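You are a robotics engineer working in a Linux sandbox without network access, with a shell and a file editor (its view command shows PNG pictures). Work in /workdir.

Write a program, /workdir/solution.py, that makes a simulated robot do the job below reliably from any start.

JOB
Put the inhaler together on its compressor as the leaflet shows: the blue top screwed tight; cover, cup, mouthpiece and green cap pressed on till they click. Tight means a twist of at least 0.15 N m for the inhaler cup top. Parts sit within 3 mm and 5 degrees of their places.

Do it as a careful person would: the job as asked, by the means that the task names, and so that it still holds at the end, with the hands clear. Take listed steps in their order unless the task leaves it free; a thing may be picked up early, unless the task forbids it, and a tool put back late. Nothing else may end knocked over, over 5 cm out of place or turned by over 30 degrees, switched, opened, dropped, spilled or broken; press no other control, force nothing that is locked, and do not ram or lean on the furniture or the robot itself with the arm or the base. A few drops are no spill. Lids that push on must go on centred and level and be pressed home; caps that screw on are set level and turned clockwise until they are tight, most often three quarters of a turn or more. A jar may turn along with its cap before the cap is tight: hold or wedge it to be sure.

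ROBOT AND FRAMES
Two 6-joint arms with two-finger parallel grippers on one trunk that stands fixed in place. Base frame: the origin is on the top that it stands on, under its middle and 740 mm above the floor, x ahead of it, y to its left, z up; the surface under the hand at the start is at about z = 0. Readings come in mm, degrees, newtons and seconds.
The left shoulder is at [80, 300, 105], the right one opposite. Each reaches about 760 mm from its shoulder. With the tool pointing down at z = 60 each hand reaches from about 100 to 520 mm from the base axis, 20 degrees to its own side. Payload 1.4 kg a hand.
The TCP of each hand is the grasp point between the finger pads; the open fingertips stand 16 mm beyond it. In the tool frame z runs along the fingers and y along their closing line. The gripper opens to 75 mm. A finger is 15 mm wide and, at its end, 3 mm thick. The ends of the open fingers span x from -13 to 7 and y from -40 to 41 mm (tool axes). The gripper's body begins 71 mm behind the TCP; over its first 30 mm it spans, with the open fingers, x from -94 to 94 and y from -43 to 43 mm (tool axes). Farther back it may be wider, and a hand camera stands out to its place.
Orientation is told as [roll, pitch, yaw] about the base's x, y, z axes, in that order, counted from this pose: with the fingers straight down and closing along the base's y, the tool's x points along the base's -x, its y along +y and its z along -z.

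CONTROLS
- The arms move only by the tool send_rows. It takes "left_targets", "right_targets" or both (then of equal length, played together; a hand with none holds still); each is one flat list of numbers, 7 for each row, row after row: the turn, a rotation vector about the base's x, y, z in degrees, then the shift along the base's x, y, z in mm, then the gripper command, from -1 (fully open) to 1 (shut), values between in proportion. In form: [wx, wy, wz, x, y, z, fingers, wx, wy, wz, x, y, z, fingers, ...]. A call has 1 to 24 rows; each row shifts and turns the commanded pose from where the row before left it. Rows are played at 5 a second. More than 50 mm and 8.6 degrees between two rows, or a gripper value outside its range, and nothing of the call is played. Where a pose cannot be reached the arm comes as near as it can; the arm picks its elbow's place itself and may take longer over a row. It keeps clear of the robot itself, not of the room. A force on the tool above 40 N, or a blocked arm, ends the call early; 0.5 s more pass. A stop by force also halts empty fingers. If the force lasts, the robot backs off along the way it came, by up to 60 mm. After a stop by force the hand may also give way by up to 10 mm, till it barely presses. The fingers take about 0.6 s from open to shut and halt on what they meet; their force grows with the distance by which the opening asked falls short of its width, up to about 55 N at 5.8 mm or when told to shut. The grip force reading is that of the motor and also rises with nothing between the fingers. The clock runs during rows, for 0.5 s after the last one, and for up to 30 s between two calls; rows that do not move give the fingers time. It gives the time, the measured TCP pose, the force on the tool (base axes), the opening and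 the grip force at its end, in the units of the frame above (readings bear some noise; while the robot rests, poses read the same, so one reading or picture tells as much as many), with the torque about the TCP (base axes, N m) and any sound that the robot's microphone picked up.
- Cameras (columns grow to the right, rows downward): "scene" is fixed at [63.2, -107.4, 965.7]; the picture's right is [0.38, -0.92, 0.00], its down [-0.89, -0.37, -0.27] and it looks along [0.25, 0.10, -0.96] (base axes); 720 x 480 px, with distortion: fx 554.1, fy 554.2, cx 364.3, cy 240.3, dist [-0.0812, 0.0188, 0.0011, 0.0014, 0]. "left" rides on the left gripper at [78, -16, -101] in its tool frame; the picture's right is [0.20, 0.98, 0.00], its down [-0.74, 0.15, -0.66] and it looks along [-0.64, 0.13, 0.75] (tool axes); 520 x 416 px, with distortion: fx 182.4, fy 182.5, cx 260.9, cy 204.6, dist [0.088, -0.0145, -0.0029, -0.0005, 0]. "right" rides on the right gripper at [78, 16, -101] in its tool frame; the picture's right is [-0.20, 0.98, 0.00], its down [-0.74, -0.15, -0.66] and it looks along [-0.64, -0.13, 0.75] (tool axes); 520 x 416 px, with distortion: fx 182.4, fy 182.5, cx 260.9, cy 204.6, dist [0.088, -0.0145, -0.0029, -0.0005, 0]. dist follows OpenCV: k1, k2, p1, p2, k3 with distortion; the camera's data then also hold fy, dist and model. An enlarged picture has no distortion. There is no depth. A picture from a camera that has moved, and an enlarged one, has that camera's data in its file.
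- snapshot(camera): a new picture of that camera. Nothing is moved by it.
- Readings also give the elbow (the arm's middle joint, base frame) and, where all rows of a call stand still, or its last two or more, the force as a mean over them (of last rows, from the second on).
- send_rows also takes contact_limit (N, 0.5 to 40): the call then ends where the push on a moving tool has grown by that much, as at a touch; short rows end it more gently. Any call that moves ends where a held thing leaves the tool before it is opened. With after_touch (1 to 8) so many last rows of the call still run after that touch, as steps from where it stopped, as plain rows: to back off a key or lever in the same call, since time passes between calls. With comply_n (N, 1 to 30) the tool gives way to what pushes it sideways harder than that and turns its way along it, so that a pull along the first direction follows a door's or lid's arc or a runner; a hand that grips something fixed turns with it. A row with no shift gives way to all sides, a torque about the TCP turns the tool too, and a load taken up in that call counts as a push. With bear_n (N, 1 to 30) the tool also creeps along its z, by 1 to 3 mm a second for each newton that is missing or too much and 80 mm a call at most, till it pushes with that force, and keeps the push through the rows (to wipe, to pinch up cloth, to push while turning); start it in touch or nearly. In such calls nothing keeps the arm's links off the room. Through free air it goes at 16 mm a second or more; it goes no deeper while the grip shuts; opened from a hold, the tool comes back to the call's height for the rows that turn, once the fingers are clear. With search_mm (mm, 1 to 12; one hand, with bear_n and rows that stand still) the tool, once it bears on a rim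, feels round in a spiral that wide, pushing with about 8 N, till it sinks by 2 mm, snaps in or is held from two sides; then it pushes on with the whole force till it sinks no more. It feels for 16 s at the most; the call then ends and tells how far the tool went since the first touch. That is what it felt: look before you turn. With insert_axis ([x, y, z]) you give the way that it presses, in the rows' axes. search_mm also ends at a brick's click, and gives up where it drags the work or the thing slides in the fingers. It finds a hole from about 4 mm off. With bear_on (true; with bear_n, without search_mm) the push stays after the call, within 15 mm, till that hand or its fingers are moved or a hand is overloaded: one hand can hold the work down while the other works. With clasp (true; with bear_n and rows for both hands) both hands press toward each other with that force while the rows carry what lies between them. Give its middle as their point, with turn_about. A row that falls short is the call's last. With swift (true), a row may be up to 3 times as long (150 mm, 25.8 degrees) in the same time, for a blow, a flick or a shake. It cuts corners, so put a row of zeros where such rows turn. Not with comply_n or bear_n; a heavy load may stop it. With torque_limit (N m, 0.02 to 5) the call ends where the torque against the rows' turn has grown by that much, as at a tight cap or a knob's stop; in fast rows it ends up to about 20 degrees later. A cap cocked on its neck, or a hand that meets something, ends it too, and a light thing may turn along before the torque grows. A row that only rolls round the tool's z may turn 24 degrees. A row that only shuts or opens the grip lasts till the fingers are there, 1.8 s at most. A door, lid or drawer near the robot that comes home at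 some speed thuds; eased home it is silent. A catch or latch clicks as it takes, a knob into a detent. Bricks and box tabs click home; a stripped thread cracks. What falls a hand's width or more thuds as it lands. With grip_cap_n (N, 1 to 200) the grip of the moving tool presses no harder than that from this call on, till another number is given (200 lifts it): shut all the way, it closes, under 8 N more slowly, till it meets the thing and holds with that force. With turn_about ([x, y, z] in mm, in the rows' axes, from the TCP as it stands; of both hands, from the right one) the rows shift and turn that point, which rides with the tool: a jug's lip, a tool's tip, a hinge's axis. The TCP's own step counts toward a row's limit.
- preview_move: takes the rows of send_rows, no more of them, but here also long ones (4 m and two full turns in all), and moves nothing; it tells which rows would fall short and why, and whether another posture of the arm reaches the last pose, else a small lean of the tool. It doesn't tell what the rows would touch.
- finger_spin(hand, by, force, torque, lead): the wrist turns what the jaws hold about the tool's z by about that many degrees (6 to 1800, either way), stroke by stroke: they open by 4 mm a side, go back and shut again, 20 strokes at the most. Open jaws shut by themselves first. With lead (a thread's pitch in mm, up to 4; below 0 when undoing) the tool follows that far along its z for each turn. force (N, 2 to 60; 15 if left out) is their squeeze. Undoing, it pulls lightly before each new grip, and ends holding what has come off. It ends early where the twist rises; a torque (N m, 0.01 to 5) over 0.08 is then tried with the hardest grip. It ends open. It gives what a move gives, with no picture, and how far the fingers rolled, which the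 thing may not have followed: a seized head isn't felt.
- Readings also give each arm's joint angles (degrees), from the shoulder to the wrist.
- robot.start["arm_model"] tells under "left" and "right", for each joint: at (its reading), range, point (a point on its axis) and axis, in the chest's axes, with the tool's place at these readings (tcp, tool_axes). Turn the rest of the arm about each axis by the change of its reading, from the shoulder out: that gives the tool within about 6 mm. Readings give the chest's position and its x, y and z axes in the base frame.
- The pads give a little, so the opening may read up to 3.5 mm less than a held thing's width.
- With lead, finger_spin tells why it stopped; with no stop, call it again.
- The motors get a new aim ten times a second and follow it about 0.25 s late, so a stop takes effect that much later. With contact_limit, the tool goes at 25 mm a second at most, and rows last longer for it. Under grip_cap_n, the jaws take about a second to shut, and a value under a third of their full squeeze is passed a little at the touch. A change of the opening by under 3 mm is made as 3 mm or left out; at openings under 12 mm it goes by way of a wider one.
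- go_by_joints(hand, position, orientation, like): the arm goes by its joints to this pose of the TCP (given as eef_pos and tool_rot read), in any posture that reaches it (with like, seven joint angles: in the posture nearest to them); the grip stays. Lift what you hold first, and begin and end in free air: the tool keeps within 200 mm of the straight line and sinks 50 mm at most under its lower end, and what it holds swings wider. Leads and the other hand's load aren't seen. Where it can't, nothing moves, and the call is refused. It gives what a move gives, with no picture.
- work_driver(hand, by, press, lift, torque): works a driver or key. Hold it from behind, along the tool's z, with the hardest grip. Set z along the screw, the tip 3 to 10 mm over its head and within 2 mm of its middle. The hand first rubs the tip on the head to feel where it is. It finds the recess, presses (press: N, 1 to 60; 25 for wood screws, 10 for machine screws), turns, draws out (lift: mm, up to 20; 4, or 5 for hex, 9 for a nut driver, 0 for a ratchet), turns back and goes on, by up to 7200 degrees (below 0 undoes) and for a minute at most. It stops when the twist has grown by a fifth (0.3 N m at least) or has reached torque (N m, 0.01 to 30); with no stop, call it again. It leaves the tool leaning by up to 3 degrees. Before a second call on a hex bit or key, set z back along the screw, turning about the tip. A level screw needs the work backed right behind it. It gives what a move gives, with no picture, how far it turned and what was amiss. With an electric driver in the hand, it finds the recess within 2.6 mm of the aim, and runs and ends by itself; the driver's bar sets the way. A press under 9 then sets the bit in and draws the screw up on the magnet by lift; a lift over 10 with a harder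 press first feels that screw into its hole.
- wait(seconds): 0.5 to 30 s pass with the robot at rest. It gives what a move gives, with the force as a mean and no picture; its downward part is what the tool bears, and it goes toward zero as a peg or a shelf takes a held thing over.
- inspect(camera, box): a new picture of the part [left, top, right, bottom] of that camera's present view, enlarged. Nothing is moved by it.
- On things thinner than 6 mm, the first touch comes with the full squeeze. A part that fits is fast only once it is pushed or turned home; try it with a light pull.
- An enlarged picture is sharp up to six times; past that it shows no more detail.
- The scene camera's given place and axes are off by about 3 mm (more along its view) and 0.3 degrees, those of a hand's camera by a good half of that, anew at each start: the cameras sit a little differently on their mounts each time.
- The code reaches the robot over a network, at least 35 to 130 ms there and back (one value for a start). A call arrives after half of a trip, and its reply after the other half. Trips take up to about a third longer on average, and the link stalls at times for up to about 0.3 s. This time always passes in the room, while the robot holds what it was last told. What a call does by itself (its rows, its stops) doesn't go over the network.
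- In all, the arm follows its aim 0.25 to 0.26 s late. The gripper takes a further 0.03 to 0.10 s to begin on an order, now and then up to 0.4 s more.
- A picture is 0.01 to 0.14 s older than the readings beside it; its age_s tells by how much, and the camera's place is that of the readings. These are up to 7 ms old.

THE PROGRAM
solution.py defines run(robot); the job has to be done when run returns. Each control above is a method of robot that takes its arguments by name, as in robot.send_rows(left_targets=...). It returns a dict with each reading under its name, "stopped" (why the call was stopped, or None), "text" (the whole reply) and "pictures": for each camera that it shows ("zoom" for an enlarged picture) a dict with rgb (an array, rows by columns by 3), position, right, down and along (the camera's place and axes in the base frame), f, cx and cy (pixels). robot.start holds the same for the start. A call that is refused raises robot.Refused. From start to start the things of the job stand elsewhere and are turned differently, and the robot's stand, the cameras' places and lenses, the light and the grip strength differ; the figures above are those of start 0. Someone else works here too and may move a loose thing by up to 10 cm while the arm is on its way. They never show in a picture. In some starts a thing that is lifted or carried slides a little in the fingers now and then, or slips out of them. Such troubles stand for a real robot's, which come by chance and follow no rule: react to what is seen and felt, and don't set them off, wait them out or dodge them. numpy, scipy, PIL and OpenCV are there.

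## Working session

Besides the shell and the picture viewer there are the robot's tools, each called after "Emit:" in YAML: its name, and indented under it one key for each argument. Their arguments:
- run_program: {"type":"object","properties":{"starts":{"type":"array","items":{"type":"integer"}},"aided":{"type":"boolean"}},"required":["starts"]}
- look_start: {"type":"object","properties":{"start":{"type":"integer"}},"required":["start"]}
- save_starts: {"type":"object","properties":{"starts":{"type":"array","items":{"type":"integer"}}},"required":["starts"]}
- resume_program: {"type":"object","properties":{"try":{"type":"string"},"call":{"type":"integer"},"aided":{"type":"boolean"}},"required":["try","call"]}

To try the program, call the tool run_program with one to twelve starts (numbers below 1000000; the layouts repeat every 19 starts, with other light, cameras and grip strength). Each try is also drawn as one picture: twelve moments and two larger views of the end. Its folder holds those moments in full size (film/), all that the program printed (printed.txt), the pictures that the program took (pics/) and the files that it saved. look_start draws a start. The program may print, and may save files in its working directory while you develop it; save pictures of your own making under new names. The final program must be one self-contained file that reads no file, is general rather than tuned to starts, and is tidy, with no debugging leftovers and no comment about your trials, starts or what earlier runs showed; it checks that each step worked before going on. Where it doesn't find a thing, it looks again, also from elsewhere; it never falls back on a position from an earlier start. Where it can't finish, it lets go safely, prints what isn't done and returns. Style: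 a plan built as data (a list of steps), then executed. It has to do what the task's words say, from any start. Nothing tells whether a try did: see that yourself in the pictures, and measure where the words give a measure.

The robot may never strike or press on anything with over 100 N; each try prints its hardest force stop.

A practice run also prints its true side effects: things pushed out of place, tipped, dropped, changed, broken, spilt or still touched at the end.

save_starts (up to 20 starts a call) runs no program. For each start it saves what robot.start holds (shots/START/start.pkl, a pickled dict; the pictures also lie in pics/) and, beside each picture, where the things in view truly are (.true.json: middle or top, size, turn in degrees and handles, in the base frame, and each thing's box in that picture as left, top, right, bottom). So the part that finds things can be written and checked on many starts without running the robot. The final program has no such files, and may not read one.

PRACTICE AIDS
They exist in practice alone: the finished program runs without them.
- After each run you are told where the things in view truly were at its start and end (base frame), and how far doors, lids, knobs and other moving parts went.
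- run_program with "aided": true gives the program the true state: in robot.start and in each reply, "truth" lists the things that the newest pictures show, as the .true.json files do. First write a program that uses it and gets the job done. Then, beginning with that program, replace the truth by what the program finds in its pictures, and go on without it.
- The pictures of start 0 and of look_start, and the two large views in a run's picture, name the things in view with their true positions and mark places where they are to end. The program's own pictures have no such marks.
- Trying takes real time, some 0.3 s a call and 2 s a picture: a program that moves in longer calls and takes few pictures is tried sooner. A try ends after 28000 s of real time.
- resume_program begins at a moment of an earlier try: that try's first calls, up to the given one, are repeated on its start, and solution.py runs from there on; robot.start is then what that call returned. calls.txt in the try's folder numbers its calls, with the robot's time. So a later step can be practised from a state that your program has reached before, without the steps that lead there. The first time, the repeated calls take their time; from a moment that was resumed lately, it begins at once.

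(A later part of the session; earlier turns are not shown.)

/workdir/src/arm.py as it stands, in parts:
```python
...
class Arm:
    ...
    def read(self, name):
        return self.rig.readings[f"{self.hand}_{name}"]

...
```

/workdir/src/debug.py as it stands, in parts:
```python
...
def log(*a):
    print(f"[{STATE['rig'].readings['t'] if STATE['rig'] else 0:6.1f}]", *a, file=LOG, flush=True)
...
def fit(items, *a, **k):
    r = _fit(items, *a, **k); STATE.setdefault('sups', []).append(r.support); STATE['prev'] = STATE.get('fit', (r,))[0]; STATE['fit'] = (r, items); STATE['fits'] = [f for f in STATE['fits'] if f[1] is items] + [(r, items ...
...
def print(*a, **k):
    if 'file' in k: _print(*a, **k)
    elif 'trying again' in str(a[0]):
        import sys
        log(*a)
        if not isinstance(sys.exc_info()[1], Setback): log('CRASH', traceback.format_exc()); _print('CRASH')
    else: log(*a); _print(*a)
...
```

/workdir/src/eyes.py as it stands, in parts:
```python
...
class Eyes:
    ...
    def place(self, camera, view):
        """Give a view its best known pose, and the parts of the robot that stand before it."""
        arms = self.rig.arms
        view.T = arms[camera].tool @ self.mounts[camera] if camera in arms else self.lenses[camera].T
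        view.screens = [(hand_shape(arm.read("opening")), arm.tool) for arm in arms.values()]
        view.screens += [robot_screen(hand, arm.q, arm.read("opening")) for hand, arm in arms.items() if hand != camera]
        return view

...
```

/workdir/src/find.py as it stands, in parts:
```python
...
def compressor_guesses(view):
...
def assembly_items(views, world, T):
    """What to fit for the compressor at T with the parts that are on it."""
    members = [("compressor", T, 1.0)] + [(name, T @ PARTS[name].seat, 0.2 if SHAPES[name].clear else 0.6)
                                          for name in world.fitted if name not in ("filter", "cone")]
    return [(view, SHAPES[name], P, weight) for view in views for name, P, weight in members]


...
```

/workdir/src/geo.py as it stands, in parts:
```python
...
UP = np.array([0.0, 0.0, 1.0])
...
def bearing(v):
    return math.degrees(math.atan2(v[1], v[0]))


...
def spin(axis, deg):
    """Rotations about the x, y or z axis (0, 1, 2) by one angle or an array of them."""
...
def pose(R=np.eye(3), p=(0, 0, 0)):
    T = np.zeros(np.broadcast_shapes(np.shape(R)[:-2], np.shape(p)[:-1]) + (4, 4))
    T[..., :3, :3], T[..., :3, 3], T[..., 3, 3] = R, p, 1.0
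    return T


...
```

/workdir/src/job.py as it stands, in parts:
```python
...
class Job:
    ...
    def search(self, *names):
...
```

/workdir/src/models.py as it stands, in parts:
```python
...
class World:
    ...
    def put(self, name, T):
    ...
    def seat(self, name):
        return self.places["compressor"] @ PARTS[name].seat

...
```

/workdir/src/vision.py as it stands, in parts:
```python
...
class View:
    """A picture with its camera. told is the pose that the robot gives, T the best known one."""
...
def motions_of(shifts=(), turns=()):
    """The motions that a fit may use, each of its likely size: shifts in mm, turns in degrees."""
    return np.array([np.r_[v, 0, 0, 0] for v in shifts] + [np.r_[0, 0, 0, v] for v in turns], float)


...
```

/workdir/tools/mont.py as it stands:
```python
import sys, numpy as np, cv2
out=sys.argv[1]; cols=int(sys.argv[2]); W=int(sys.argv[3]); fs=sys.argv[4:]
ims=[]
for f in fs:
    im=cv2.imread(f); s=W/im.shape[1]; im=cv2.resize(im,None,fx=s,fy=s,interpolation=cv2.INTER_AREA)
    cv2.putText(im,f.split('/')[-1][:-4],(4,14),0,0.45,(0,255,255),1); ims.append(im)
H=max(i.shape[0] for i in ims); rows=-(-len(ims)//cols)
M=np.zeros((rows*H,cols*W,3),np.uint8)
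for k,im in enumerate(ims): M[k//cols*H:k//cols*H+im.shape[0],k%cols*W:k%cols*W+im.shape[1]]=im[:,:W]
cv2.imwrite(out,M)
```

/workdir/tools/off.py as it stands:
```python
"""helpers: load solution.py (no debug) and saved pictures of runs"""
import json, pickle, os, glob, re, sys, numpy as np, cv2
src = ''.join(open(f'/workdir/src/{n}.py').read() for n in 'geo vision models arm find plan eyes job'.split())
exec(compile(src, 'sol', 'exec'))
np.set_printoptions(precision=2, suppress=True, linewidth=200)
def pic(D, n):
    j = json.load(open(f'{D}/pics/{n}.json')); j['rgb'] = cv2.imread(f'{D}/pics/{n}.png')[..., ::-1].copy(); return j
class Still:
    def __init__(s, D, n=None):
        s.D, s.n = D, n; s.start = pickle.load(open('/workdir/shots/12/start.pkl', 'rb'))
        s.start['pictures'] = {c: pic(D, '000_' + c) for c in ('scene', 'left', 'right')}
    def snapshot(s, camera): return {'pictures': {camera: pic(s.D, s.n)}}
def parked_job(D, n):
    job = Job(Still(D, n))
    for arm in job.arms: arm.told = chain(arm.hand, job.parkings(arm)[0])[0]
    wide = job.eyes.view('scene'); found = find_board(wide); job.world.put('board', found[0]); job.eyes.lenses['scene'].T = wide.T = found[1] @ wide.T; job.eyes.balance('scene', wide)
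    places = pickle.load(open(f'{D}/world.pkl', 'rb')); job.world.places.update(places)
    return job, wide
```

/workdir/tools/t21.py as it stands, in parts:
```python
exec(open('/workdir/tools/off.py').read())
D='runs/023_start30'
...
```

```bash
cd /workdir && awk '/DONE top/{f=1} f' runs/024_start32/log.txt | cut -c1-210 | head -90
```

```text
[ 652.2] DONE top real 1037
[ 652.2] plan mouthpiece right final w 28.9 alpha 70 h 10 q [ 21   9 116  42 106  69] [ 19  13 119  40  21 102] 16.6s
[ 675.6]   wide r ok sup 0.83 n 97 [ 2.  -1.4 -2. ] [-0.2  0.1  0.1] err [-0.6 -0.1  0.7 -1.5 -0.5 -2.4 -8.4  3.2  1.4] ov105
[ 675.6]  recognise mouthpiece 0.85 [ 364.5 -176.4   22.3] tilt 90 dir 133 1.4s ov106 mouthpiece true [353.0, -188.0, 21.0] yaw -140.0 tilt 90 z [2.0, 39.0]
[ 684.6]   atpick [0.  0.2 0.7] F [ 0.4  0.  -0.1]
[ 689.0]   grip mouthpiece sup 0.55/0.55/0.55 n 230 [1.5 1.4 1. ] [ 0.4  1.5 -0.1] op 27.9 25.4 ov107
[ 698.2]   wide r ok sup 0.86 n 124 [-0.2  1.3  1.3] [ 0.4 -0.   0. ] err [-0.6 -0.1  0.8 -1.5 -0.1 -2.3 -8.3  2.2  1.7] ov108
[ 698.2]   grip mouthpiece sup 0.41/0.41/0.41 n 292 [ 0.  -0.2 -0.3] [ 0.  -0.  -0.2] op 27.9 25.0 
[ 698.2]   close r ok sup 0.61 n 69 [-0.1  0.1 -0.5] [ 0.1 -0.1  0. ] err [-0.5 -0.1  0.7 -1.4 -0.1 -2.2 -8.1  1.9  2.1] ov109 ov110
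[ 698.2]   above r ok sup 0.50 n 205 [-0.2 -1.1  2.5] [ 0.1 -0.3 -0.2] err [-0.6 -0.1  0.7 -1.4 -0.1 -2.1 -8.1  1.6  2.4] ov111
[ 698.2] seat mouthpiece miss [-0.7 -2.5 24.4] tilt 1.6 yaw 119.7 ERR -0.4 -0.1 -0.3 truetilt 2 trueyaw 120.0
[ 706.2]   trim [ 0.  -0.   0.1] F [-0.8 -0.4  0.2]
[ 706.2]   wide r ok sup 0.86 n 118 [ 0.4 -0.2  0.4] [ 0.1 -0.  -0.1] err [-0.5 -0.1  0.7 -1.5 -0.1 -2.1 -8.   1.5  2.5] ov112
[ 706.2]   grip mouthpiece sup 0.45/0.45/0.45 n 290 [ 0.1  0.  -0.1] [ 0.  0. -0.] op 27.9 25.4 
[ 706.2]   close r ok sup 0.58 n 63 [ 0.2 -0.2 -0.1] [ 0. -0.  0.] err [-0.5 -0.1  0.8 -1.5 -0.  -2.  -8.   1.6  2.9] ov113 ov114
[ 706.2]   above r ok sup 0.50 n 206 [-0.3 -0.5  1.1] [ 0.1 -0.5 -0.2] err [-0.5 -0.1  0.8 -1.6 -0.  -2.1 -8.1  1.6  3. ] ov115
[ 706.2] seat mouthpiece miss [-0.9  0.2 20.8] tilt 1.6 yaw 120.1 ERR -0.2 -0.9 0.8 truetilt 1 trueyaw 120.0
[ 709.9]   push dip [ 0.3  0.1 10.7] F [-4.3 -0.6  2.1] op 27.9
[ 713.7]   push stir [-0.8  0.1  4.6] F [-2.4 -1.4  0.4] op 27.9
[ 716.5]   push line [-0.8  0.1  5.1] F [ 4.2 -1.6 -0.1] op 27.9
[ 720.4]   wide r ok sup 0.74 n 202 [ 0.3 -0.6 -0.7] [-0.2  0.4 -0.2] err [-0.5 -0.3  0.8 -1.5 -0.1 -2.5 -7.6  1.9  2.9] ov116
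[ 720.4]   close r ok sup 0.58 n 100 [-0.4 -0.5 -0.5] [ 0.2 -0.   0. ] err [-0.5 -0.5  1.  -1.6 -0.  -2.3 -6.4  2.5  3.1] ov117 ov118
[ 720.4] onseat mouthpiece 0.52 [-0.1 -0.2  6.1] tilt 0.8 yaw 119.5 3s ov119 ov120 mouthpiece true [286.0, -33.0, 170.0] yaw -75.0 tilt 1 z [146.0, 193.0]  trueyaw 120.0 topyaw 0.0
[ 720.4] turn mouthpiece right False sweep 45 w 28.9 alpha 30 h 44 q [48  3 89 59 92  5] [ 54  11  79  72 114  52] 1.1s
[ 735.8]   wide r ok sup 0.71 n 257 [1.4 1.  2.9] [ 0.2 -0.4  0.1] err [-0.5 -0.6  1.2 -1.2 -0.1 -2.2 -6.2  2.8  1.7] ov121
[ 735.8]   close r ok sup 0.55 n 183 [-0.4 -0.3  0.6] [ 0.1 -0.2 -0.2] err [-0.5 -0.5  1.3 -1.3 -0.2 -2.4 -5.7  3.1  2.3] ov122 ov123
[ 735.8] onseat mouthpiece 0.55 [0.2 0.1 5.7] tilt 0.5 yaw 119.6 3s ov124 mouthpiece true [286.0, -33.0, 170.0] yaw -75.0 tilt 1 z [146.0, 193.0]  trueyaw 120.0 topyaw 0.0
[ 744.4]   atpick [-0.2 -0.7  1.5] F [2.1 1.5 2. ]
[ 753.7]   push line [ 0.8 -0.2  4.8] F [-1.8 -3.7  0.4] op 26.2
[ 753.7]   wide r ok sup 0.77 n 169 [ 1.  -0.1  0.5] [-0.3  0.1  0. ] err [-0.5 -0.5  1.4 -1.4 -0.3 -2.2 -6.   2.5  2.1] ov125
[ 753.7]   grip mouthpiece sup 0.51/0.51/0.51 n 250 [-0.1 -0.1 -0.4] [-2.1  1.4 -5.4] op 26.2 21.5 
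[ 753.7]   close r ok sup 0.57 n 170 [-0.1  0.1  0.2] [ 0.  -0.1 -0.1] err [-0.5 -0.5  1.4 -1.4 -0.4 -2.3 -5.8  2.5  2. ] ov126 ov127
[ 753.7] onseat mouthpiece 0.50 [ 0.4 -0.2  4.4] tilt 1.6 yaw 80.9 2s ov128 mouthpiece true [287.0, -21.0, 168.0] yaw -114.0 tilt 1 z [145.0, 192.0]  trueyaw 81.0 topyaw 0.0
[ 760.7]   wide r ok sup 0.76 n 217 [0.8 0.1 0.5] [-0.   0.   0.1] err [-0.5 -0.5  1.3 -1.3 -0.4 -2.2 -6.   2.5  1.7] ov129
[ 760.7]   close r ok sup 0.61 n 159 [-0.   0.   0.5] [ 0.  -0.1 -0.1] err [-0.5 -0.5  1.3 -1.3 -0.5 -2.2 -6.   2.6  1.6] ov130 ov131
[ 760.7] onseat mouthpiece 0.53 [ 0.4 -0.2  4.4] tilt 1.5 yaw 81.0 3s ov132 ov133 mouthpiece true [287.0, -21.0, 168.0] yaw -114.0 tilt 1 z [145.0, 192.0]  trueyaw 81.0 topyaw 0.0
[ 760.7] turn mouthpiece right True sweep 81 w 28.9 alpha 70 h 6 q [ 24  12 101  61  21 -81] [ 59 -22 142  -7 117  13] 1.2s
[ 774.3]   wide r ok sup 0.54 n 179 [-4.3 -0.5  1. ] [-0.1  0.9 -0. ] err [-0.6 -0.4  0.9 -1.6 -0.3 -2.5 -5.5  2.9  0.6] ov134
[ 774.3]   close r ok sup 0.43 n 171 [-1.   0.1 -0.7] [-0.  -0.3  0.1] err [-0.6 -0.3  0.8 -1.6 -0.5 -2.2 -4.9  2.5  0.7] ov135 ov136
[ 774.3] onseat mouthpiece 0.46 [ 0.3 -0.3  4.8] tilt 1.3 yaw 81.7 3s ov137 ov138 mouthpiece true [287.0, -21.0, 168.0] yaw -114.0 tilt 1 z [145.0, 192.0]  trueyaw 81.0 topyaw 0.0
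[ 786.0]   atpick [ 0.4 -0.   0.4] F [-0.7 -0.3  0.1]
[ 800.1]   push line [2.1 1.6 6.1] F [ 0.9 -2.9  0.8] op 27.9
[ 800.1]   wide r ok sup 0.55 n 138 [2.9 2.4 1.9] [ 0.5  0.2 -0.5] err [-0.5 -0.4  1.2 -1.7 -0.7 -2.7 -5.5  1.1  1.3] ov139
[ 800.1]   grip mouthpiece sup 0.46/0.48/0.48 n 112 [-2.2  0.3  1.1] [-2.6  4.  -0.5] op 27.9 21.8 
[ 800.1]   close r ok sup 0.46 n 187 [1.  0.6 0. ] [ 0.1 -0.1 -0.1] err [-0.5 -0.4  1.2 -1.6 -0.8 -2.7 -5.9  0.4  1.9] ov140 ov141
[ 800.1] onseat mouthpiece 0.39 [-2.   0.4  4.8] tilt 3.1 yaw 0.7 2s ov142 ov143 mouthpiece true [308.0, -10.0, 168.0] yaw 166.0 tilt 1 z [144.0, 192.0]  trueyaw 1.0 topyaw 0.0
[ 805.1]   push line [-1.8  0.7  4.9] F [-2.6 -3.7  4.3] op 27.9
[ 806.5]   push 6 [-1.5  0.3  3.2] F [-2.5 -3.5 10. ] op 27.9
[ 807.9]   push 9 [-1.2 -0.5  0.3] F [-2.1 -0.3 12. ] op 27.9
[ 809.4]   push 12 [-2.2 -0.4 -3.3] F [-2.3 -2.1 13.6] op 27.9
[ 810.8]   push 15 [-2.2 -1.3 -6.4] F [ 0.1  0.5 15.3] op 27.9
[ 812.3]   push 18 [-3.2 -2.1 -9.9] F [ 0.1  0.  17. ] op 27.9
[ 813.7]   push 21 [ -3.6  -2.5 -10.6] F [ 0.7  1.4 20.4] op 27.9
[ 817.5]   push stir [ -3.5  -2.5 -10.7] F [ 0.9 -0.7 19.5] op 27.9
[ 818.8]   push 24 [ -3.8  -2.8 -11.6] F [-0.1 -0.8 21.9] op 27.9
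[ 820.4]   push stir [ -4.6  -1.6 -11.4] F [ 1.4 -0.3 20.5] op 27.9
[ 821.2]   push 27 [ -4.7  -1.6 -11.4] F [ 1.7 -0.1 21.3] op 27.9
[ 824.1]    >> send_rows None snap
[ 824.1]   push 27 [ 5.8 20.8  6.8] F [-6.5 -5.3  4.5] op 27.9
[ 824.1]   wide r FAIL sup 0.10 n 121 [0.8 0.9 2.9] [-0.1  0.   0.1] err [-0.5 -0.4  1.2 -1.6 -0.8 -2.7 -5.9  0.4  1.9] ov144
[ 824.1]   wide r FAIL sup 0.19 n 122 [  8.2 -10.2   9.1] [-1.4 -2.4 -1.6] err [-0.5 -0.4  1.2 -1.6 -0.8 -2.7 -5.9  0.4  1.9] ov145
[ 824.1]   grip mouthpiece sup 0.45/0.45/0.45 n 148 [-0.5 -0.5 -1.4] [-2.1  6.5 -1.4] op 27.9 30.8 
[ 824.1]   close r FAIL sup 0.23 n 183 [ 8.  16.8  7.2] [ 2.2 -1.4  2. ] err [-0.5 -0.4  1.2 -1.6 -0.8 -2.7 -5.9  0.4  1.9] ov146 ov147
[ 824.1] SETBACK the compressor isn't where it was
[ 824.1] mouthpiece: the compressor isn't where it was; trying again
[ 834.5] SETBACK the right arm fell short t: 833.6 | left_eef_pos: [128.3, 490.2, 152.5] | left_tool_rot: [0.0, -10.2, 70.3] | left_contact_force: [-0.7, -0.6, -1.1] | left_mean force: [-0.51, -0.67, -1.12] | l
[ 849.0] compressor [341.  -39.7  -0. ] 164.9 ov148 compressor true [336.0, -34.0, 49.0] yaw 155.0 tilt 0 z [8.0, 89.0]
[ 849.0] onseat mouthpiece none ov149 mouthpiece true [305.0, 0.0, 165.0] yaw 162.0 tilt 0 z [142.0, 189.0]
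[ 849.0]  recognise mouthpiece 0.29 [332.1  31.7  22. ] tilt 90 dir -138 1.8s ov150 mouthpiece true [305.0, 0.0, 165.0] yaw 162.0 tilt 0 z [142.0, 189.0]
[ 849.0]  recognise mouthpiece 0.29 [ 72.6 210.6  14.3] tilt 90 dir -0 1.6s ov151 mouthpiece true [305.0, 0.0, 165.0] yaw 162.0 tilt 0 z [142.0, 189.0]
[ 849.0]  recognise mouthpiece 0.35 [  78.7 -214.7   14.4] tilt 90 dir 90 1.3s ov152 mouthpiece true [305.0, 0.0, 165.0] yaw 162.0 tilt 0 z [142.0, 189.0]
[ 849.0]  recognise mouthpiece 0.23 [ 501.3 -527.2   14.5] tilt 90 dir -161 1.3s ov153 mouthpiece true [305.0, 0.0, 165.0] yaw 162.0 tilt 0 z [142.0, 189.0]
[ 849.0]  recognise mouthpiece 0.24 [ 81.1 218.4  27.6] tilt 41 dir 89 1.6s ov154 mouthpiece true [305.0, 0.0, 165.0] yaw 162.0 tilt 0 z [142.0, 189.0]
[ 849.0]  recognise mouthpiece 0.35 [291.1  20.8  90.1] tilt 95 dir 152 2.1s ov155 mouthpiece true [305.0, 0.0, 165.0] yaw 162.0 tilt 0 z [142.0, 189.0]
[ 849.0]  recognise mouthpiece 0.30 [ 367.3 -108.3   98.2] tilt 1 dir 20 1.8s ov156 mouthpiece true [305.0, 0.0, 165.0] yaw 162.0 tilt 0 z [142.0, 189.0]
[ 849.0]  recognise mouthpiece 0.31 [355.8  -9.9  89.6] tilt 88 dir 155 1.9s ov157 mouthpiece true [305.0, 0.0, 165.0] yaw 162.0 tilt 0 z [142.0, 189.0]
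[ 849.0]  recognise mouthpiece 0.35 [247.7 -45.1  90.1] tilt 78 dir 65 1.0s ov158 mouthpiece true [305.0, 0.0, 165.0] yaw 162.0 tilt 0 z [142.0, 189.0]
[ 849.0]  recognise mouthpiece 0.31 [405.9 -34.7  88.9] tilt 83 dir 68 1.5s ov159 mouthpiece true [305.0, 0.0, 165.0] yaw 162.0 tilt 0 z [142.0, 189.0]
[ 871.9] compressor [341.  -39.7  -0. ] 164.9 ov160 compressor true [336.0, -34.0, 49.0] yaw 155.0 tilt 0 z [8.0, 89.0]
[ 871.9] onseat mouthpiece none ov161 mouthpiece true [305.0, 0.0, 165.0] yaw 162.0 tilt 0 z [142.0, 189.0]
[ 871.9]  recognise mouthpiece 0.31 [344.7  50.5  22.4] tilt 90 dir -105 0.8s ov162 mouthpiece true [305.0, 0.0, 165.0] yaw 162.0 tilt 0 z [142.0, 189.0]
[ 871.9]  recognise mouthpiece 0.29 [ 72.6 210.6  14.3] tilt 90 dir -0 1.1s ov163 mouthpiece true [305.0, 0.0, 165.0] yaw 162.0 tilt 0 z [142.0, 189.0]
[ 871.9]  recognise mouthpiece 0.23 [ 500.  -527.7   14.5] tilt 90 dir -161 1.0s ov164 mouthpiece true [305.0, 0.0, 165.0] yaw 162.0 tilt 0 z [142.0, 189.0]
[ 871.9]  recognise mouthpiece 0.24 [ 81.1 218.4  27.6] tilt 41 dir 89 0.9s ov165 mouthpiece true [305.0, 0.0, 165.0] yaw 162.0 tilt 0 z [142.0, 189.0]
[ 871.9]  recognise mouthpiece 0.23 [36.2  4.9 14.4] tilt 90 dir 110 1.0s ov166 mouthpiece true [305.0, 0.0, 165.0] yaw 162.0 tilt 0 z [142.0, 189.0]
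[ 871.9]  recognise mouthpiece 0.31 [ 364.7 -100.3   90. ] tilt 90 dir 108 0.8s ov167 mouthpiece true [305.0, 0.0, 165.0] yaw 162.0 tilt 0 z [142.0, 189.0]
[ 871.9]  recognise mouthpiece 0.34 [291.6  20.5  90.2] tilt 92 dir 155 1.0s ov168 mouthpiece true [305.0, 0.0, 165.0] yaw 162.0 tilt 0 z [142.0, 189.0]
[ 871.9]  recognise mouthpiece 0.39 [251.5 -56.3  90. ] tilt 93 dir 154 0.9s ov169 mouthpiece true [305.0, 0.0, 165.0] yaw 162.0 tilt 0 z [142.0, 189.0]
[ 871.9]  recognise mouthpiece 0.31 [402.5 -32.1  89.4] tilt 93 dir -25 0.9s ov170 mouthpiece true [305.0, 0.0, 165.0] yaw 162.0 tilt 0 z [142.0, 189.0]
[ 871.9]  recognise mouthpiece 0.33 [357.7 -10.9  89.9] tilt 96 dir 152 0.9s ov171 mouthpiece true [305.0, 0.0, 165.0] yaw 162.0 tilt 0 z [142.0, 189.0]
```

```bash
cd /workdir && awk '$1>785 && $1<836' runs/024_start32/trace.txt | sed -E 's/\| slack.{80,95}droop( +-?[0-9.]+){6}//' | cut -c1-420; python tools/mont.py /tmp/m.png 3 500 runs/024_start32/ov{136,140,141,143,146,147}.jpg
```

```text
 786.0 r play2/trim/g                 lag  -0.05   0.11  -0.11  -0.23   0.49   0.07 | moved  -0.02  -0.05   0.08  -0.07  -0.52   0.10 | slack   0.32   0.97   0.76   0.67   0.84   0.52 droop  -0.02   0.16   0.12   0.14   0.16  -0.03 right joints allow a turn about the tool's z of: [210.0, -30.0]
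 787.6 r play2/fingers/grasp          lag  -0.03   0.19   0.03  -0.38   0.19  -0.07 | moved  -0.01   0.03  -0.08  -0.52   0.03  -0.04 | slack   0.32   0.97   0.76   0.67   0.84   0.52 droop  -0.02   0.16   0.12   0.14   0.16  -0.03 right joints allow a turn about the tool's z of: [210.0, -30.0]
 788.4 r play2/fingers/grasp          lag  -0.03   0.19   0.03  -0.38   0.19  -0.07 | moved   0.00   0.00   0.00   0.00   0.00   0.00 | slack   0.32   0.97   0.76   0.67   0.84   0.52 droop  -0.02   0.16   0.12   0.14   0.16  -0.03 right joints allow a turn about the tool's z of: [210.0, -30.0]
 800.1 r play2/follow/face            lag  -0.35  -0.86  -0.51  -4.34  -0.68  -1.00 | moved  34.95 -35.20  42.59 -71.74  96.56  94.18 | slack   0.32   0.97   0.76   0.67   0.84   0.52 droop  -0.02   0.16   0.12   0.14   0.16  -0.03 right joints allow a turn about the tool's z of: [100.0, -130.0]
 805.1 r play2/follow/press           lag   0.16  -1.22  -1.14   1.26   0.57   0.10 | moved   0.18   0.01   0.40  -0.87   0.41   0.13 | slack   0.32   0.97   0.76   0.67   0.84   0.52 droop  -0.02   0.16   0.12   0.14   0.16  -0.03 right joints allow a turn about the tool's z of: [110.0, -130.0]
 806.5 r play2/press/press_on         lag   0.03  -2.57  -2.81  -5.93   1.22  -0.05 | moved  -0.13   0.12   0.24  -0.26  -0.20  -0.26 | slack   0.32   0.97   0.76   0.67   0.84   0.52 droop  -0.02   0.16   0.12   0.14   0.16  -0.03 right joints allow a turn about the tool's z of: [110.0, -130.0]
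 807.9 r play2/press/press_on         lag  -0.07  -3.08  -3.30  -9.95   1.65  -0.10 | moved  -0.10   0.22   0.46  -0.56   0.01  -0.10 | slack   0.32   0.97   0.76   0.67   0.84   0.52 droop  -0.02   0.16   0.12   0.14   0.16  -0.03 right joints allow a turn about the tool's z of: [110.0, -130.0]
 809.4 r play2/press/press_on         lag   0.07  -3.43  -4.31 -12.94   2.06  -0.11 | moved   0.15   0.39  -0.05   0.48  -0.01  -0.06 | slack   0.32   0.97   0.76   0.67   0.84   0.52 droop  -0.02   0.16   0.12   0.14   0.16  -0.03 right joints allow a turn about the tool's z of: [110.0, -130.0]
 810.8 r play2/press/press_on         lag  -0.04  -3.98  -4.81 -16.83   2.38  -0.21 | moved  -0.11   0.19   0.45  -0.43  -0.11  -0.15 | slack   0.32   0.97   0.76   0.67   0.84   0.52 droop  -0.02   0.16   0.12   0.14   0.16  -0.03 right joints allow a turn about the tool's z of: [110.0, -140.0]
 812.3 r play2/press/press_on         lag   0.11  -4.53  -5.52 -20.10   2.99  -0.10 | moved   0.15   0.18   0.24   0.19   0.19   0.05 | slack   0.32   0.97   0.76   0.67   0.84   0.52 droop  -0.02   0.16   0.12   0.14   0.16  -0.03 right joints allow a turn about the tool's z of: [110.0, -140.0]
 813.7 r play2/press/press_on         lag   0.11  -5.33  -6.35 -23.53   3.33  -0.18 | moved  -0.00  -0.07   0.12   0.04  -0.09  -0.14 | slack   0.32   0.97   0.76   0.67   0.84   0.52 droop  -0.02   0.16   0.12   0.14   0.16  -0.03 right joints allow a turn about the tool's z of: [110.0, -140.0]
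 817.5 r play2/stir/press             lag   0.06  -5.32  -6.33 -23.57   3.26  -0.10 | moved  -0.05   0.01   0.03  -0.05  -0.07   0.08 | slack   0.32   0.97   0.76   0.67   0.84   0.52 droop  -0.02   0.16   0.12   0.14   0.16  -0.03 right joints allow a turn about the tool's z of: [110.0, -140.0]
 818.8 r play2/press/press_on         lag   0.08  -6.00  -7.28 -26.87   3.69  -0.04 | moved   0.03   0.06  -0.00   0.17   0.01   0.00 | slack   0.32   0.97   0.76   0.67   0.84   0.52 droop  -0.02   0.16   0.12   0.14   0.16  -0.03 right hand out of reach, approached as far as the arm can: row 3 (row 3: the arm would meet the robot's body; short by 3.0 mm and 1.0 degrees) right joints allow a turn about the tool's z 
 820.4 r play2/stir/press             lag   0.17  -6.00  -7.31 -26.88   3.46   0.08 | moved   0.09  -0.01  -0.03  -0.01  -0.23   0.12 | slack   0.32   0.97   0.76   0.67   0.84   0.52 droop  -0.02   0.16   0.12   0.14   0.16  -0.03 right hand out of reach, approached as far as the arm can: row 5 (row 5: the arm would meet the robot's body; short by 17.0 mm and 3.0 degrees) right joints allow a turn about the tool's z
 821.2 r play2/press/press_on         lag   0.25  -6.72  -8.28 -30.31   4.05   0.21 | moved   0.08   0.02  -0.02   0.04   0.16   0.08 | slack   0.32   0.97   0.76   0.67   0.84   0.52 droop  -0.02   0.16   0.12   0.14   0.16  -0.03 right hand out of reach, approached as far as the arm can: row 1 (row 1: the arm would meet the robot's body; short by 8.0 mm and 2.0 degrees) right joints allow a turn about the tool's z 
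 824.1 r play2/press/press_on         lag   0.86   3.21   0.26  -9.75   0.35  -1.55 | moved   0.61   3.32  -0.02 -10.63   0.13  -1.27 | slack   0.32   0.97   0.76   0.67   0.84   0.52 droop  -0.02   0.16   0.12   0.14   0.16  -0.03 right joints allow a turn about the tool's z of: [100.0, -130.0]
 829.8 l play2/fingers/recover        lag   0.07   0.04   0.13   0.05   0.09   0.11 | moved   0.05   0.02  -0.04   0.02   0.01   0.05 | slack   0.34   0.97   0.98   0.69   0.77   0.52 droop   0.02   0.02   0.17   0.03   0.08   0.07 left joints allow a turn about the tool's z of: [130.0, -130.0]
 831.2 r play2/fingers/let_go         lag   0.30   5.33   0.08  -8.06   0.18  -0.69 | moved   0.32   5.17  -0.04  -8.19   0.03  -0.66 | slack   0.32   0.97   0.76   0.67   0.84   0.52 droop  -0.02   0.16   0.12   0.14   0.16  -0.03 right joints allow a turn about the tool's z of: [100.0, -120.0]
 833.6 r play2/follow/go              lag  -1.86   8.16  -0.44 -12.09   0.67  -2.25 | moved   3.30  -4.04   4.93  -4.66   6.05  -0.53 | slack   0.32   0.97   0.76   0.67   0.84   0.52 droop  -0.02   0.16   0.12   0.14   0.16  -0.03 right joints allow a turn about the tool's z of: [100.0, -120.0]
```

View /tmp/m.png

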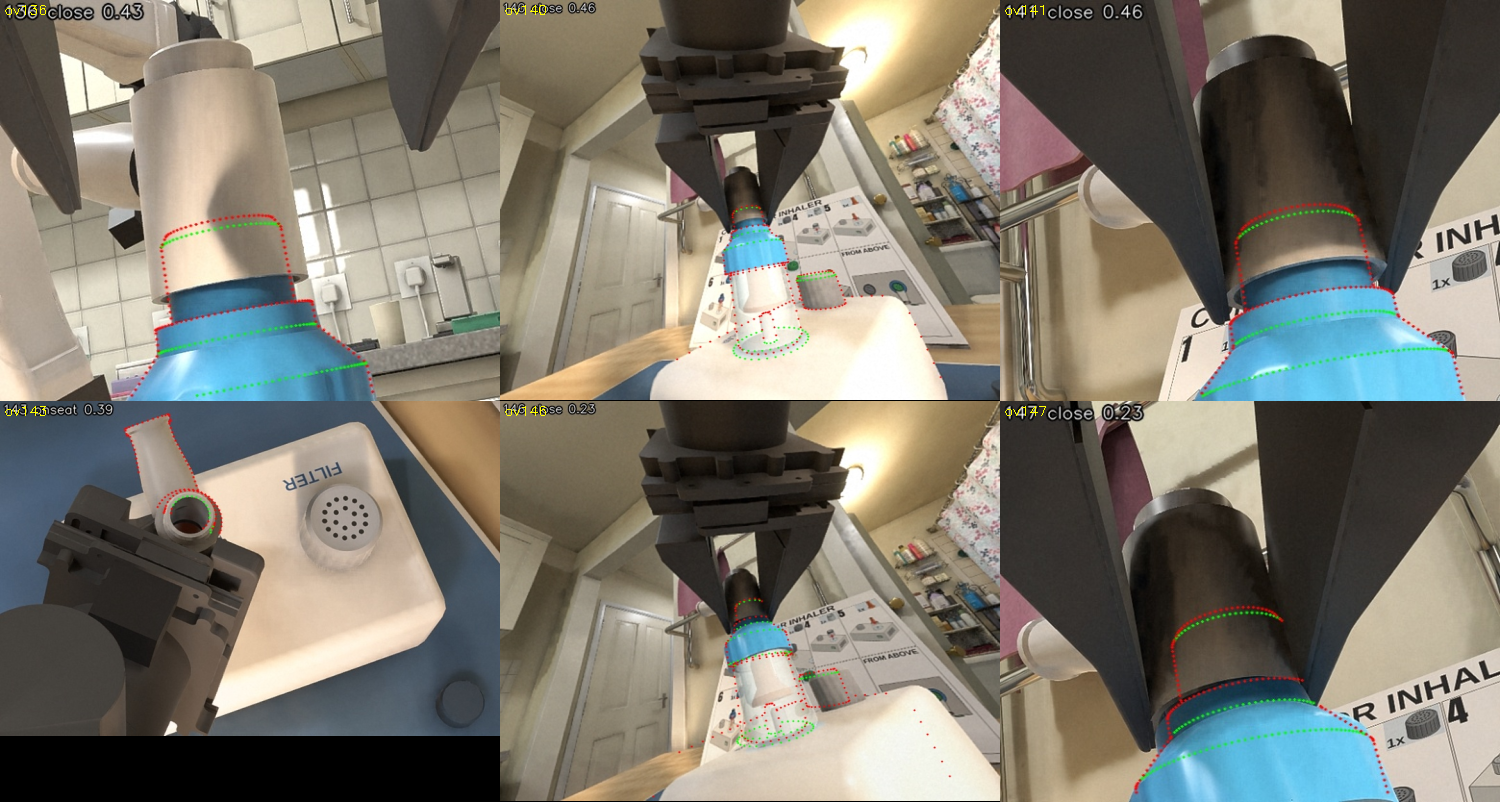

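```bash
cd /workdir && grep -c "out of reach" runs/02[34]_start*/trace.txt | grep -v ":0"; grep -h "out of reach" runs/02[34]_start*/trace.txt | sed -E 's/lag.*out of reach, approached as far as the arm can//; s/(left|right) joints allow.*//' | cut -c1-170 | head -20; awk '$0~/^\[ *(8[4-9][0-9]|9[0-9][0-9])\./' runs/024_start32/log.txt | grep -v recognise | cut -c1-190 | head -40
```

```text
runs/024_start32/trace.txt:3
runs/024_start36/trace.txt:4
 818.8 r play2/press/press_on         : row 3 (row 3: the arm would meet the robot's body; short by 3.0 mm and 1.0 degrees) 
 820.4 r play2/stir/press             : row 5 (row 5: the arm would meet the robot's body; short by 17.0 mm and 3.0 degrees) 
 821.2 r play2/press/press_on         : row 1 (row 1: the arm would meet the robot's body; short by 8.0 mm and 2.0 degrees) 
 626.4 r play2/follow/go              : row 19 (row 19: the arm would meet the robot's body; short by 7.0 mm and 1.0 degrees) 
 629.8 r play2/follow/go              : row 2 (row 2: the arm would meet the robot's body; short by 6.0 mm and 1.0 degrees) 
 732.5 r play2/follow/go              : row 19 (row 19: the arm would meet the robot's body; short by 7.0 mm and 1.0 degrees) 
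 736.9 r play2/follow/go              : row 3 (row 3: the arm would meet the robot's body; short by 6.0 mm and 1.0 degrees) 
[ 849.0] compressor [341.  -39.7  -0. ] 164.9 ov148 compressor true [336.0, -34.0, 49.0] yaw 155.0 tilt 0 z [8.0, 89.0]
[ 849.0] onseat mouthpiece none ov149 mouthpiece true [305.0, 0.0, 165.0] yaw 162.0 tilt 0 z [142.0, 189.0]
[ 871.9] compressor [341.  -39.7  -0. ] 164.9 ov160 compressor true [336.0, -34.0, 49.0] yaw 155.0 tilt 0 z [8.0, 89.0]
[ 871.9] onseat mouthpiece none ov161 mouthpiece true [305.0, 0.0, 165.0] yaw 162.0 tilt 0 z [142.0, 189.0]
[ 891.2]   wide l ok sup 0.78 n 49 [-2.2  3.  -2.5] [ 0.5  0.5 -0.5] err [ 0.3 -0.1 -0.2 -0.3 -1.6  0.3 -2.8  1.4 -3.8] ov172
[ 891.2] compressor [341.  -39.7  -0. ] 164.9 ov173 compressor true [336.0, -34.0, 49.0] yaw 155.0 tilt 0 z [8.0, 89.0]
[ 891.2] onseat mouthpiece none ov174 mouthpiece true [305.0, 0.0, 165.0] yaw 162.0 tilt 0 z [142.0, 189.0]
[ 903.1]   wide l ok sup 0.82 n 83 [ 0.9 -1.4 -1.7] [-0.3  0.  -0.2] err [ 0.2 -0.2 -0.3 -0.1 -1.2  0.4 -3.   1.5 -3.2] ov178
[ 903.1] compressor [341.  -39.7  -0. ] 164.9 ov179 compressor true [336.0, -34.0, 49.0] yaw 155.0 tilt 0 z [8.0, 89.0]
[ 903.1] onseat mouthpiece none ov180 mouthpiece true [305.0, 0.0, 165.0] yaw 162.0 tilt 0 z [142.0, 189.0]
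[ 913.8]   wide l ok sup 0.62 n 244 [-0.2  1.5 -3.3] [-0.6 -0.5  0. ] err [ 0.3  0.2 -0.6  0.4 -1.   0.5 -2.4 -0.1 -0.4] ov185
[ 913.8] compressor [341.  -39.7  -0. ] 164.9 ov186 compressor true [336.0, -34.0, 49.0] yaw 155.0 tilt 0 z [8.0, 89.0]
[ 913.8] onseat mouthpiece 0.78 [0.6 0.8 1. ] tilt 1.6 yaw 0.0 1s ov187 mouthpiece true [305.0, 0.0, 165.0] yaw 162.0 tilt 0 z [142.0, 189.0]  trueyaw 7.0 topyaw 5.0
[ 921.5]   wide l ok sup 0.67 n 157 [-2.7  0.3  2.5] [0.2 0.2 0.3] err [ 0.2  0.5 -0.6 -0.  -1.2  0.1 -2.3  0.2 -1.2] ov188
[ 921.5] compressor [341.  -39.7  -0. ] 164.9 ov189 compressor true [336.0, -34.0, 49.0] yaw 155.0 tilt 0 z [8.0, 89.0]
[ 928.0]   wide l ok sup 0.48 n 200 [-3.3  1.3 -1.9] [-0.  -0.4 -0.2] err [ 0.1  0.7 -0.8  0.  -1.3  0.2 -0.3 -0.5  0. ] ov190
[ 928.0] compressor [341.  -39.7  -0. ] 164.9 ov191 compressor true [336.0, -34.0, 49.0] yaw 155.0 tilt 0 z [8.0, 89.0]
[ 946.8]   wide r FAIL sup 0.38 n 4 [ 0.6 -3.   0.1] [-0.6 -0.1 -0.9] err [-0.5 -0.4  1.2 -1.6 -0.8 -2.7 -5.9  0.4  1.9] ov192
[ 946.8]   wide r FAIL sup 0.00 n 0 [0. 0. 0.] [0. 0. 0.] err [-0.5 -0.4  1.2 -1.6 -0.8 -2.7 -5.9  0.4  1.9] ov193
[ 946.8] compressor [341.  -39.7  -0. ] 164.9 ov194 compressor true [336.0, -34.0, 49.0] yaw 155.0 tilt 0 z [8.0, 89.0]
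[ 954.6]   wide r ok sup 0.73 n 70 [-11.   -3.   10.6] [0.8 1.1 1. ] err [-0.1  0.2  2.  -4.   0.3 -1.6 -3.8  4.1 -3.7] ov195
[ 954.6] compressor [341.  -39.7  -0. ] 164.9 ov196 compressor true [336.0, -34.0, 49.0] yaw 155.0 tilt 0 z [8.0, 89.0]
[ 961.8]   wide r ok sup 0.68 n 241 [10.   8.5 -6.8] [-0.2 -0.3 -0.5] err [ 0.8 -1.1  1.5 -2.1  0.3 -1.1 -3.2 -2.2 -3.9] ov197
[ 961.8] compressor [341.  -39.7  -0. ] 164.9 ov198 compressor true [336.0, -34.0, 49.0] yaw 155.0 tilt 0 z [8.0, 89.0]
[ 968.7]   wide r ok sup 0.60 n 209 [-0.3 -0.3 -3.8] [-0.4 -0.2  0.1] err [ 0.6 -1.3  1.5 -1.8 -0.1 -1.1 -1.5 -1.7 -2.5] ov199
[ 968.7] compressor [341.  -39.7  -0. ] 164.9 ov200 compressor true [336.0, -34.0, 49.0] yaw 155.0 tilt 0 z [8.0, 89.0]
[ 975.5]   wide r ok sup 0.41 n 200 [-0.8 -0.1 -0.5] [-0.5 -0.4  0.5] err [ 0.5 -1.4  1.5 -1.8 -0.6 -0.8 -0.1 -2.2 -2.6] ov201
[ 975.5] compressor [341.  -39.7  -0. ] 164.9 ov202 compressor true [336.0, -34.0, 49.0] yaw 155.0 tilt 0 z [8.0, 89.0]
[ 989.4] SETBACK not found: compressor
[ 989.4] mouthpiece: not found: compressor; trying again
[ 992.2] compressor [341.  -39.7  -0. ] 164.9 ov203 compressor true [336.0, -34.0, 49.0] yaw 155.0 tilt 0 z [8.0, 89.0]
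```

```bash
cd /workdir && python - <<'EOF'
import re, glob
for D in sorted(glob.glob('runs/02[34]_start*')):
    L = open(D + '/log.txt').read().split('\n'); T = open(D + '/trace.txt').read().split('\n')
    lag = {l.split()[0]: [float(x) for x in l.split('lag')[1].split('|')[0].split()] for l in T if 'lag' in l}
    out = []; cur = None; alpha = None; last = None
    for i, l in enumerate(L):
        m = re.match(r'\[ *([\d.]+)\] (plan|turn) (\w+) .*alpha (\d+)', l)
        if m: cur, alpha = m.group(3), m.group(4)
        m = re.match(r'\[ *([\d.]+)\] +push (\d+) \[(.*?)\]', l)
        if m and 'snap' in L[i-1]:
            out.append(f"{cur[:3]} a{alpha} F{m.group(2)} lag{max(map(abs, lag.get(m.group(1), [0]))):.0f} z{float(m.group(3).split()[2]):.0f}")
        elif 'snap' in l and not re.search(r'push \d', L[i+1]): out.append(f"{cur[:3]} a{alpha} soft")
    print(D[-11:], ' | '.join(out))
EOF
```

```text
023_start22 cov a30 F18 lag6 z-3 | cup a60 F18 lag10 z-5 | mou a20 F18 lag3 z-1 | cap a30 F12 lag4 z-2
023_start26 cov a20 F12 lag6 z-3 | cup a80 F18 lag19 z-8 | mou a30 F21 lag8 z-4 | cap a29 F18 lag7 z-3
023_start30 cov a10 F15 lag4 z-2 | cup a50 F18 lag16 z-3 | mou a70 F15 lag13 z-8 | cap a40 F12 lag4 z-3
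023_start31 cov a30 F15 lag5 z-3 | cup a50 F15 lag13 z-3 | mou a30 F18 lag8 z-4
023_start32 cov a50 F15 lag7 z-4 | cup a60 F15 lag9 z-4 | mou a50 F18 lag9 z-4 | cap a30 F15 lag6 z-3
023_start33 cov a30 F18 lag7 z-6 | cup a60 F15 lag8 z-7 | mou a30 F21 lag11 z-6 | cap a30 F18 lag9 z-6
023_start34 cov a10 F18 lag4 z-2 | cup a70 F18 lag19 z-13 | mou a30 F18 lag7 z-4 | cap a50 F18 lag9 z-5
023_start35 
023_start36 cov a10 F15 lag4 z-2 | cup a60 F15 lag8 z-5 | mou a30 F18 lag6 z-3 | cap a30 F18 lag7 z-4
023_start37 cov a10 F15 lag4 z-3 | cup a70 F15 lag9 z-4
023_start39 cov a20 F18 lag5 z-3 | cup a70 F15 lag8 z-5 | mou a90 F15 lag20 z-9 | cap a40 F15 lag10 z-4
023_start44 cov a10 F12 lag3 z-2 | cup a48 F15 lag13 z-3 | mou a50 F15 lag13 z-8 | cap a31 F15 lag9 z-11
024_start31 cov a40 F15 lag5 z-2 | cup a50 F15 lag13 z-2 | mou a40 F18 lag11 z-5 | cap a60 F15 lag9 z-7
024_start32 cov a30 F15 lag5 z-3 | cup a60 F15 lag9 z-4 | mou a70 F27 lag10 z7
024_start35 cov a20 F15 lag3 z-2 | cup a50 F18 lag16 z-4 | mou a50 F18 lag15 z-7 | cap a40 F18 lag14 z-8
024_start36 cov a10 F15 lag4 z-1 | cup a60 F15 lag8 z-5
024_start37 cov a10 F15 lag4 z-3 | cup a70 F18 lag15 z-7 | mou a40 F21 lag12 z-5 | cap a40 F15 lag10 z-4
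024_start40 cov a20 F15 lag4 z-2 | cup a60 F18 lag13 z-6 | mou a20 F18 lag4 z-2 | cap a30 F18 lag6 z-3
024_start42 cov a10 F18 lag4 z-3 | cup a70 F15 lag10 z-7 | mou a30 F18 lag10 z-4 | cap a30 F18 lag8 z-5
024_start43 cov a10 F18 lag4 z-3 | cup a50 F15 lag12 z-5 | mou a30 F18 lag6 z-3 | cap a30 F15 lag6 z-4
024_start46 cov a10 F15 lag4 z-2 | cup a60 F15 lag9 z-5 | mou a30 F18 lag8 z-5 | cap a30 F18 lag9 z-5
024_start47 cov a20 F18 lag5 z-4 | cup a60 F18 lag10 z-6 | mou a50 F18 lag14 z-7 | cap a30 F15 lag6 z-5
024_start48 cov a10 F18 lag4 z-3 | cup a70 F15 lag12 z-5 | mou a30 F18 lag8 z-4 | cap a40 F18 lag10 z-5
024_start57 cov a20 F15 lag4 z-2 | cup a50 F18 lag15 z-6
```

```bash
cd /workdir && python tools/mont.py /tmp/m.png 3 500 runs/024_start32/ov{148,160,179,186,189,198}.jpg; grep -n "snapshot\|inspect" runs/024_start32/calls.txt | awk '$0 ~ /84[0-9]\.|87[0-9]\./' | head -8; head -3 runs/024_start32/calls.txt
```

```text
440:440 849.2 s snapshot
441:441 849.8 s inspect
458:458 872.0 s snapshot
459:459 872.6 s inspect
460:460 873.4 s inspect
461:461 874.0 s inspect
462:462 875.6 s inspect
463:463 876.5 s inspect
1 0.8 s go_by_joints
2 6.2 s send_rows
3 7.1 s go_by_joints
```

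View /tmp/m.png

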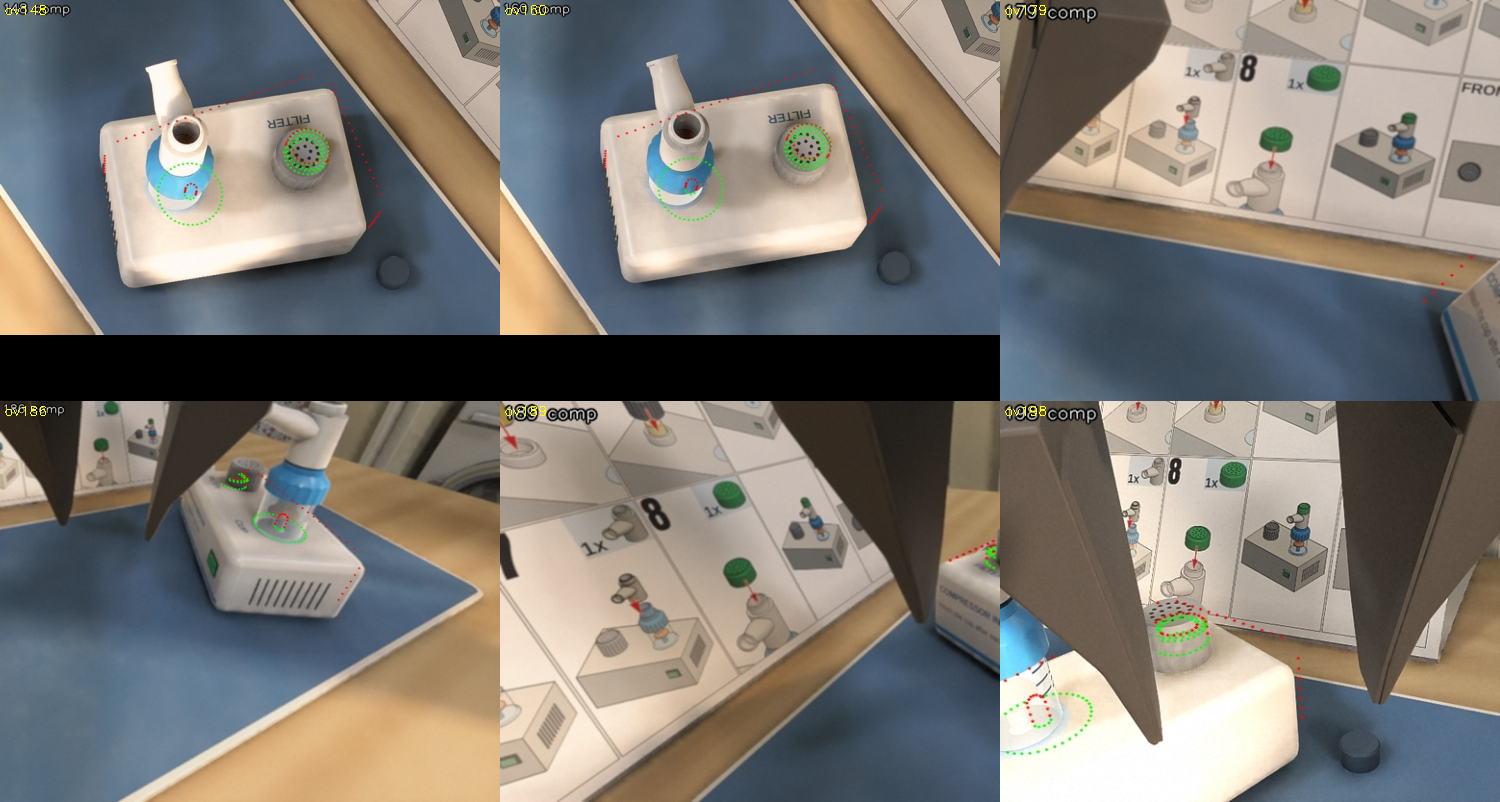

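```bash
cd /workdir && ls runs/024_start32/pics | grep -E "^44[0-3]"; cat > tools/t22.py <<'EOF'
exec(open('/workdir/tools/off.py').read())
D = 'runs/024_start32'
job, wide = parked_job(D, '440_scene'); W = job.world
W.put('compressor', pose(spin(2, 164.9), (341, -39.7, 0)))
W.fitted = ['filter', 'cover', 'cup', 'cone', 'top']
for n in W.fitted: W.places[n] = W.seat(n)
view = job.eyes.place('scene', View(pic(D, '441_zoom'), job.eyes.casts['scene']))
for T in [W.places['compressor']] + compressor_guesses(wide) + [pose(spin(2, 155), (336, -34, 0))]:
    r = fit(assembly_items([view], W, T), motions_of(np.diag([4, 4, 0.5]), [UP * 3]), T[:3, 3]); T2 = r.move @ T
    print(T[:2, 3], round(bearing(T[:3, 0])), '->', T2[:3, 3], round(bearing(T2[:3, 0]), 1), round(r.support, 2), round(r.count))
for it in assembly_items([view], W, T2):
    r = fit([it], motions_of(np.diag([.1, .1, 0.1])), T2[:3, 3], [(s, P) for _, s, P, _ in assembly_items([view], W, T2) if s is not it[1]]); print(round(r.support, 2), round(r.count))
EOF
python tools/t22.py
```

```text
441_right.json
441_right.png
442_zoom.json
442_zoom.png
443_zoom.json
443_zoom.pngTraceback (most recent call last):
  File "sol", line 860, in call
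  File "<string>", line 12, in snapshot
  File "<string>", line 7, in pic
FileNotFoundError: [Errno 2] No such file or directory: 'runs/024_start32/pics/440_scene.json'

During handling of the above exception, another exception occurred:

Traceback (most recent call last):
  File "/workdir/tools/t22.py", line 3, in <module>
    job, wide = parked_job(D, '440_scene'); W = job.world
                ~~~~~~~~~~^^^^^^^^^^^^^^^^
  File "<string>", line 16, in parked_job
  File "sol", line 1578, in view
  File "sol", line 873, in picture
  File "sol", line 861, in call
AttributeError: 'Still' object has no attribute 'Refused'
```

```bash
cd /workdir && ls runs/024_start32/pics | grep -E "scene.png" | tr '\n' ' '; sed -n 425,460p runs/024_start32/calls.txt | tr '\n' ';'
```

```text
000_scene.png 008_scene.png 1007_scene.png 1014_scene.png 491_scene.png 509_scene.png 593_scene.png 600_scene.png 662_scene.png 669_scene.png 731_scene.png 738_scene.png 800_scene.png 807_scene.png 869_scene.png 876_scene.png 938_scene.png 945_scene.png 425 818.8 s send_rows;426 820.4 s send_rows;427 821.2 s send_rows;428 824.1 s send_rows;429 824.3 s snapshot;430 826.1 s inspect;431 829.8 s send_rows;432 831.2 s send_rows;433 833.6 s send_rows;434 834.5 s go_by_joints;435 836.0 s send_rows;436 838.2 s send_rows;437 844.2 s send_rows;438 848.2 s send_rows;439 849.0 s go_by_joints;440 849.2 s snapshot;441 849.8 s inspect;442 850.5 s inspect;443 851.1 s inspect;444 852.9 s inspect;445 853.9 s inspect;446 854.9 s inspect;447 855.9 s inspect;448 857.1 s inspect;449 858.3 s inspect;450 859.5 s inspect;451 860.7 s inspect;452 861.8 s inspect;453 862.9 s inspect;454 867.6 s send_rows;455 868.4 s go_by_joints;456 871.1 s send_rows;457 871.9 s go_by_joints;458 872.0 s snapshot;459 872.6 s inspect;460 873.4 s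 inspect;
```

```bash
cd /workdir && sed -i "s/440_scene/491_scene/; s/441_zoom/492_zoom/" tools/t22.py && python tools/t22.py
```

```text
[341.  -39.7] 165 -> [336.26 -30.88  -0.01] 161.5 0.23 162
[332.5 -37.5] 152 -> [334.41 -35.26  -0.08] 154.5 0.5 161
[555. -90.] -88 -> [548.39 -87.25  -0.05] -88.8 0.15 69
[552.5 -87.5] 96 -> [549.9  -89.23  -0.02] 98.4 0.11 89
[550. 155.] -80 -> [550. 155.   0.] -80.0 0.0 0
[552.5 150. ] 88 -> [552.5 150.    0. ] 88.0 0.0 0
[552.5 -87.5] 64 -> [552.94 -93.4   -0.02] 64.3 0.12 63
[336. -34.] 155 -> [334.43 -35.25  -0.1 ] 154.6 0.5 161
0.88 52
0.41 37
0.4 4
0.27 68
```

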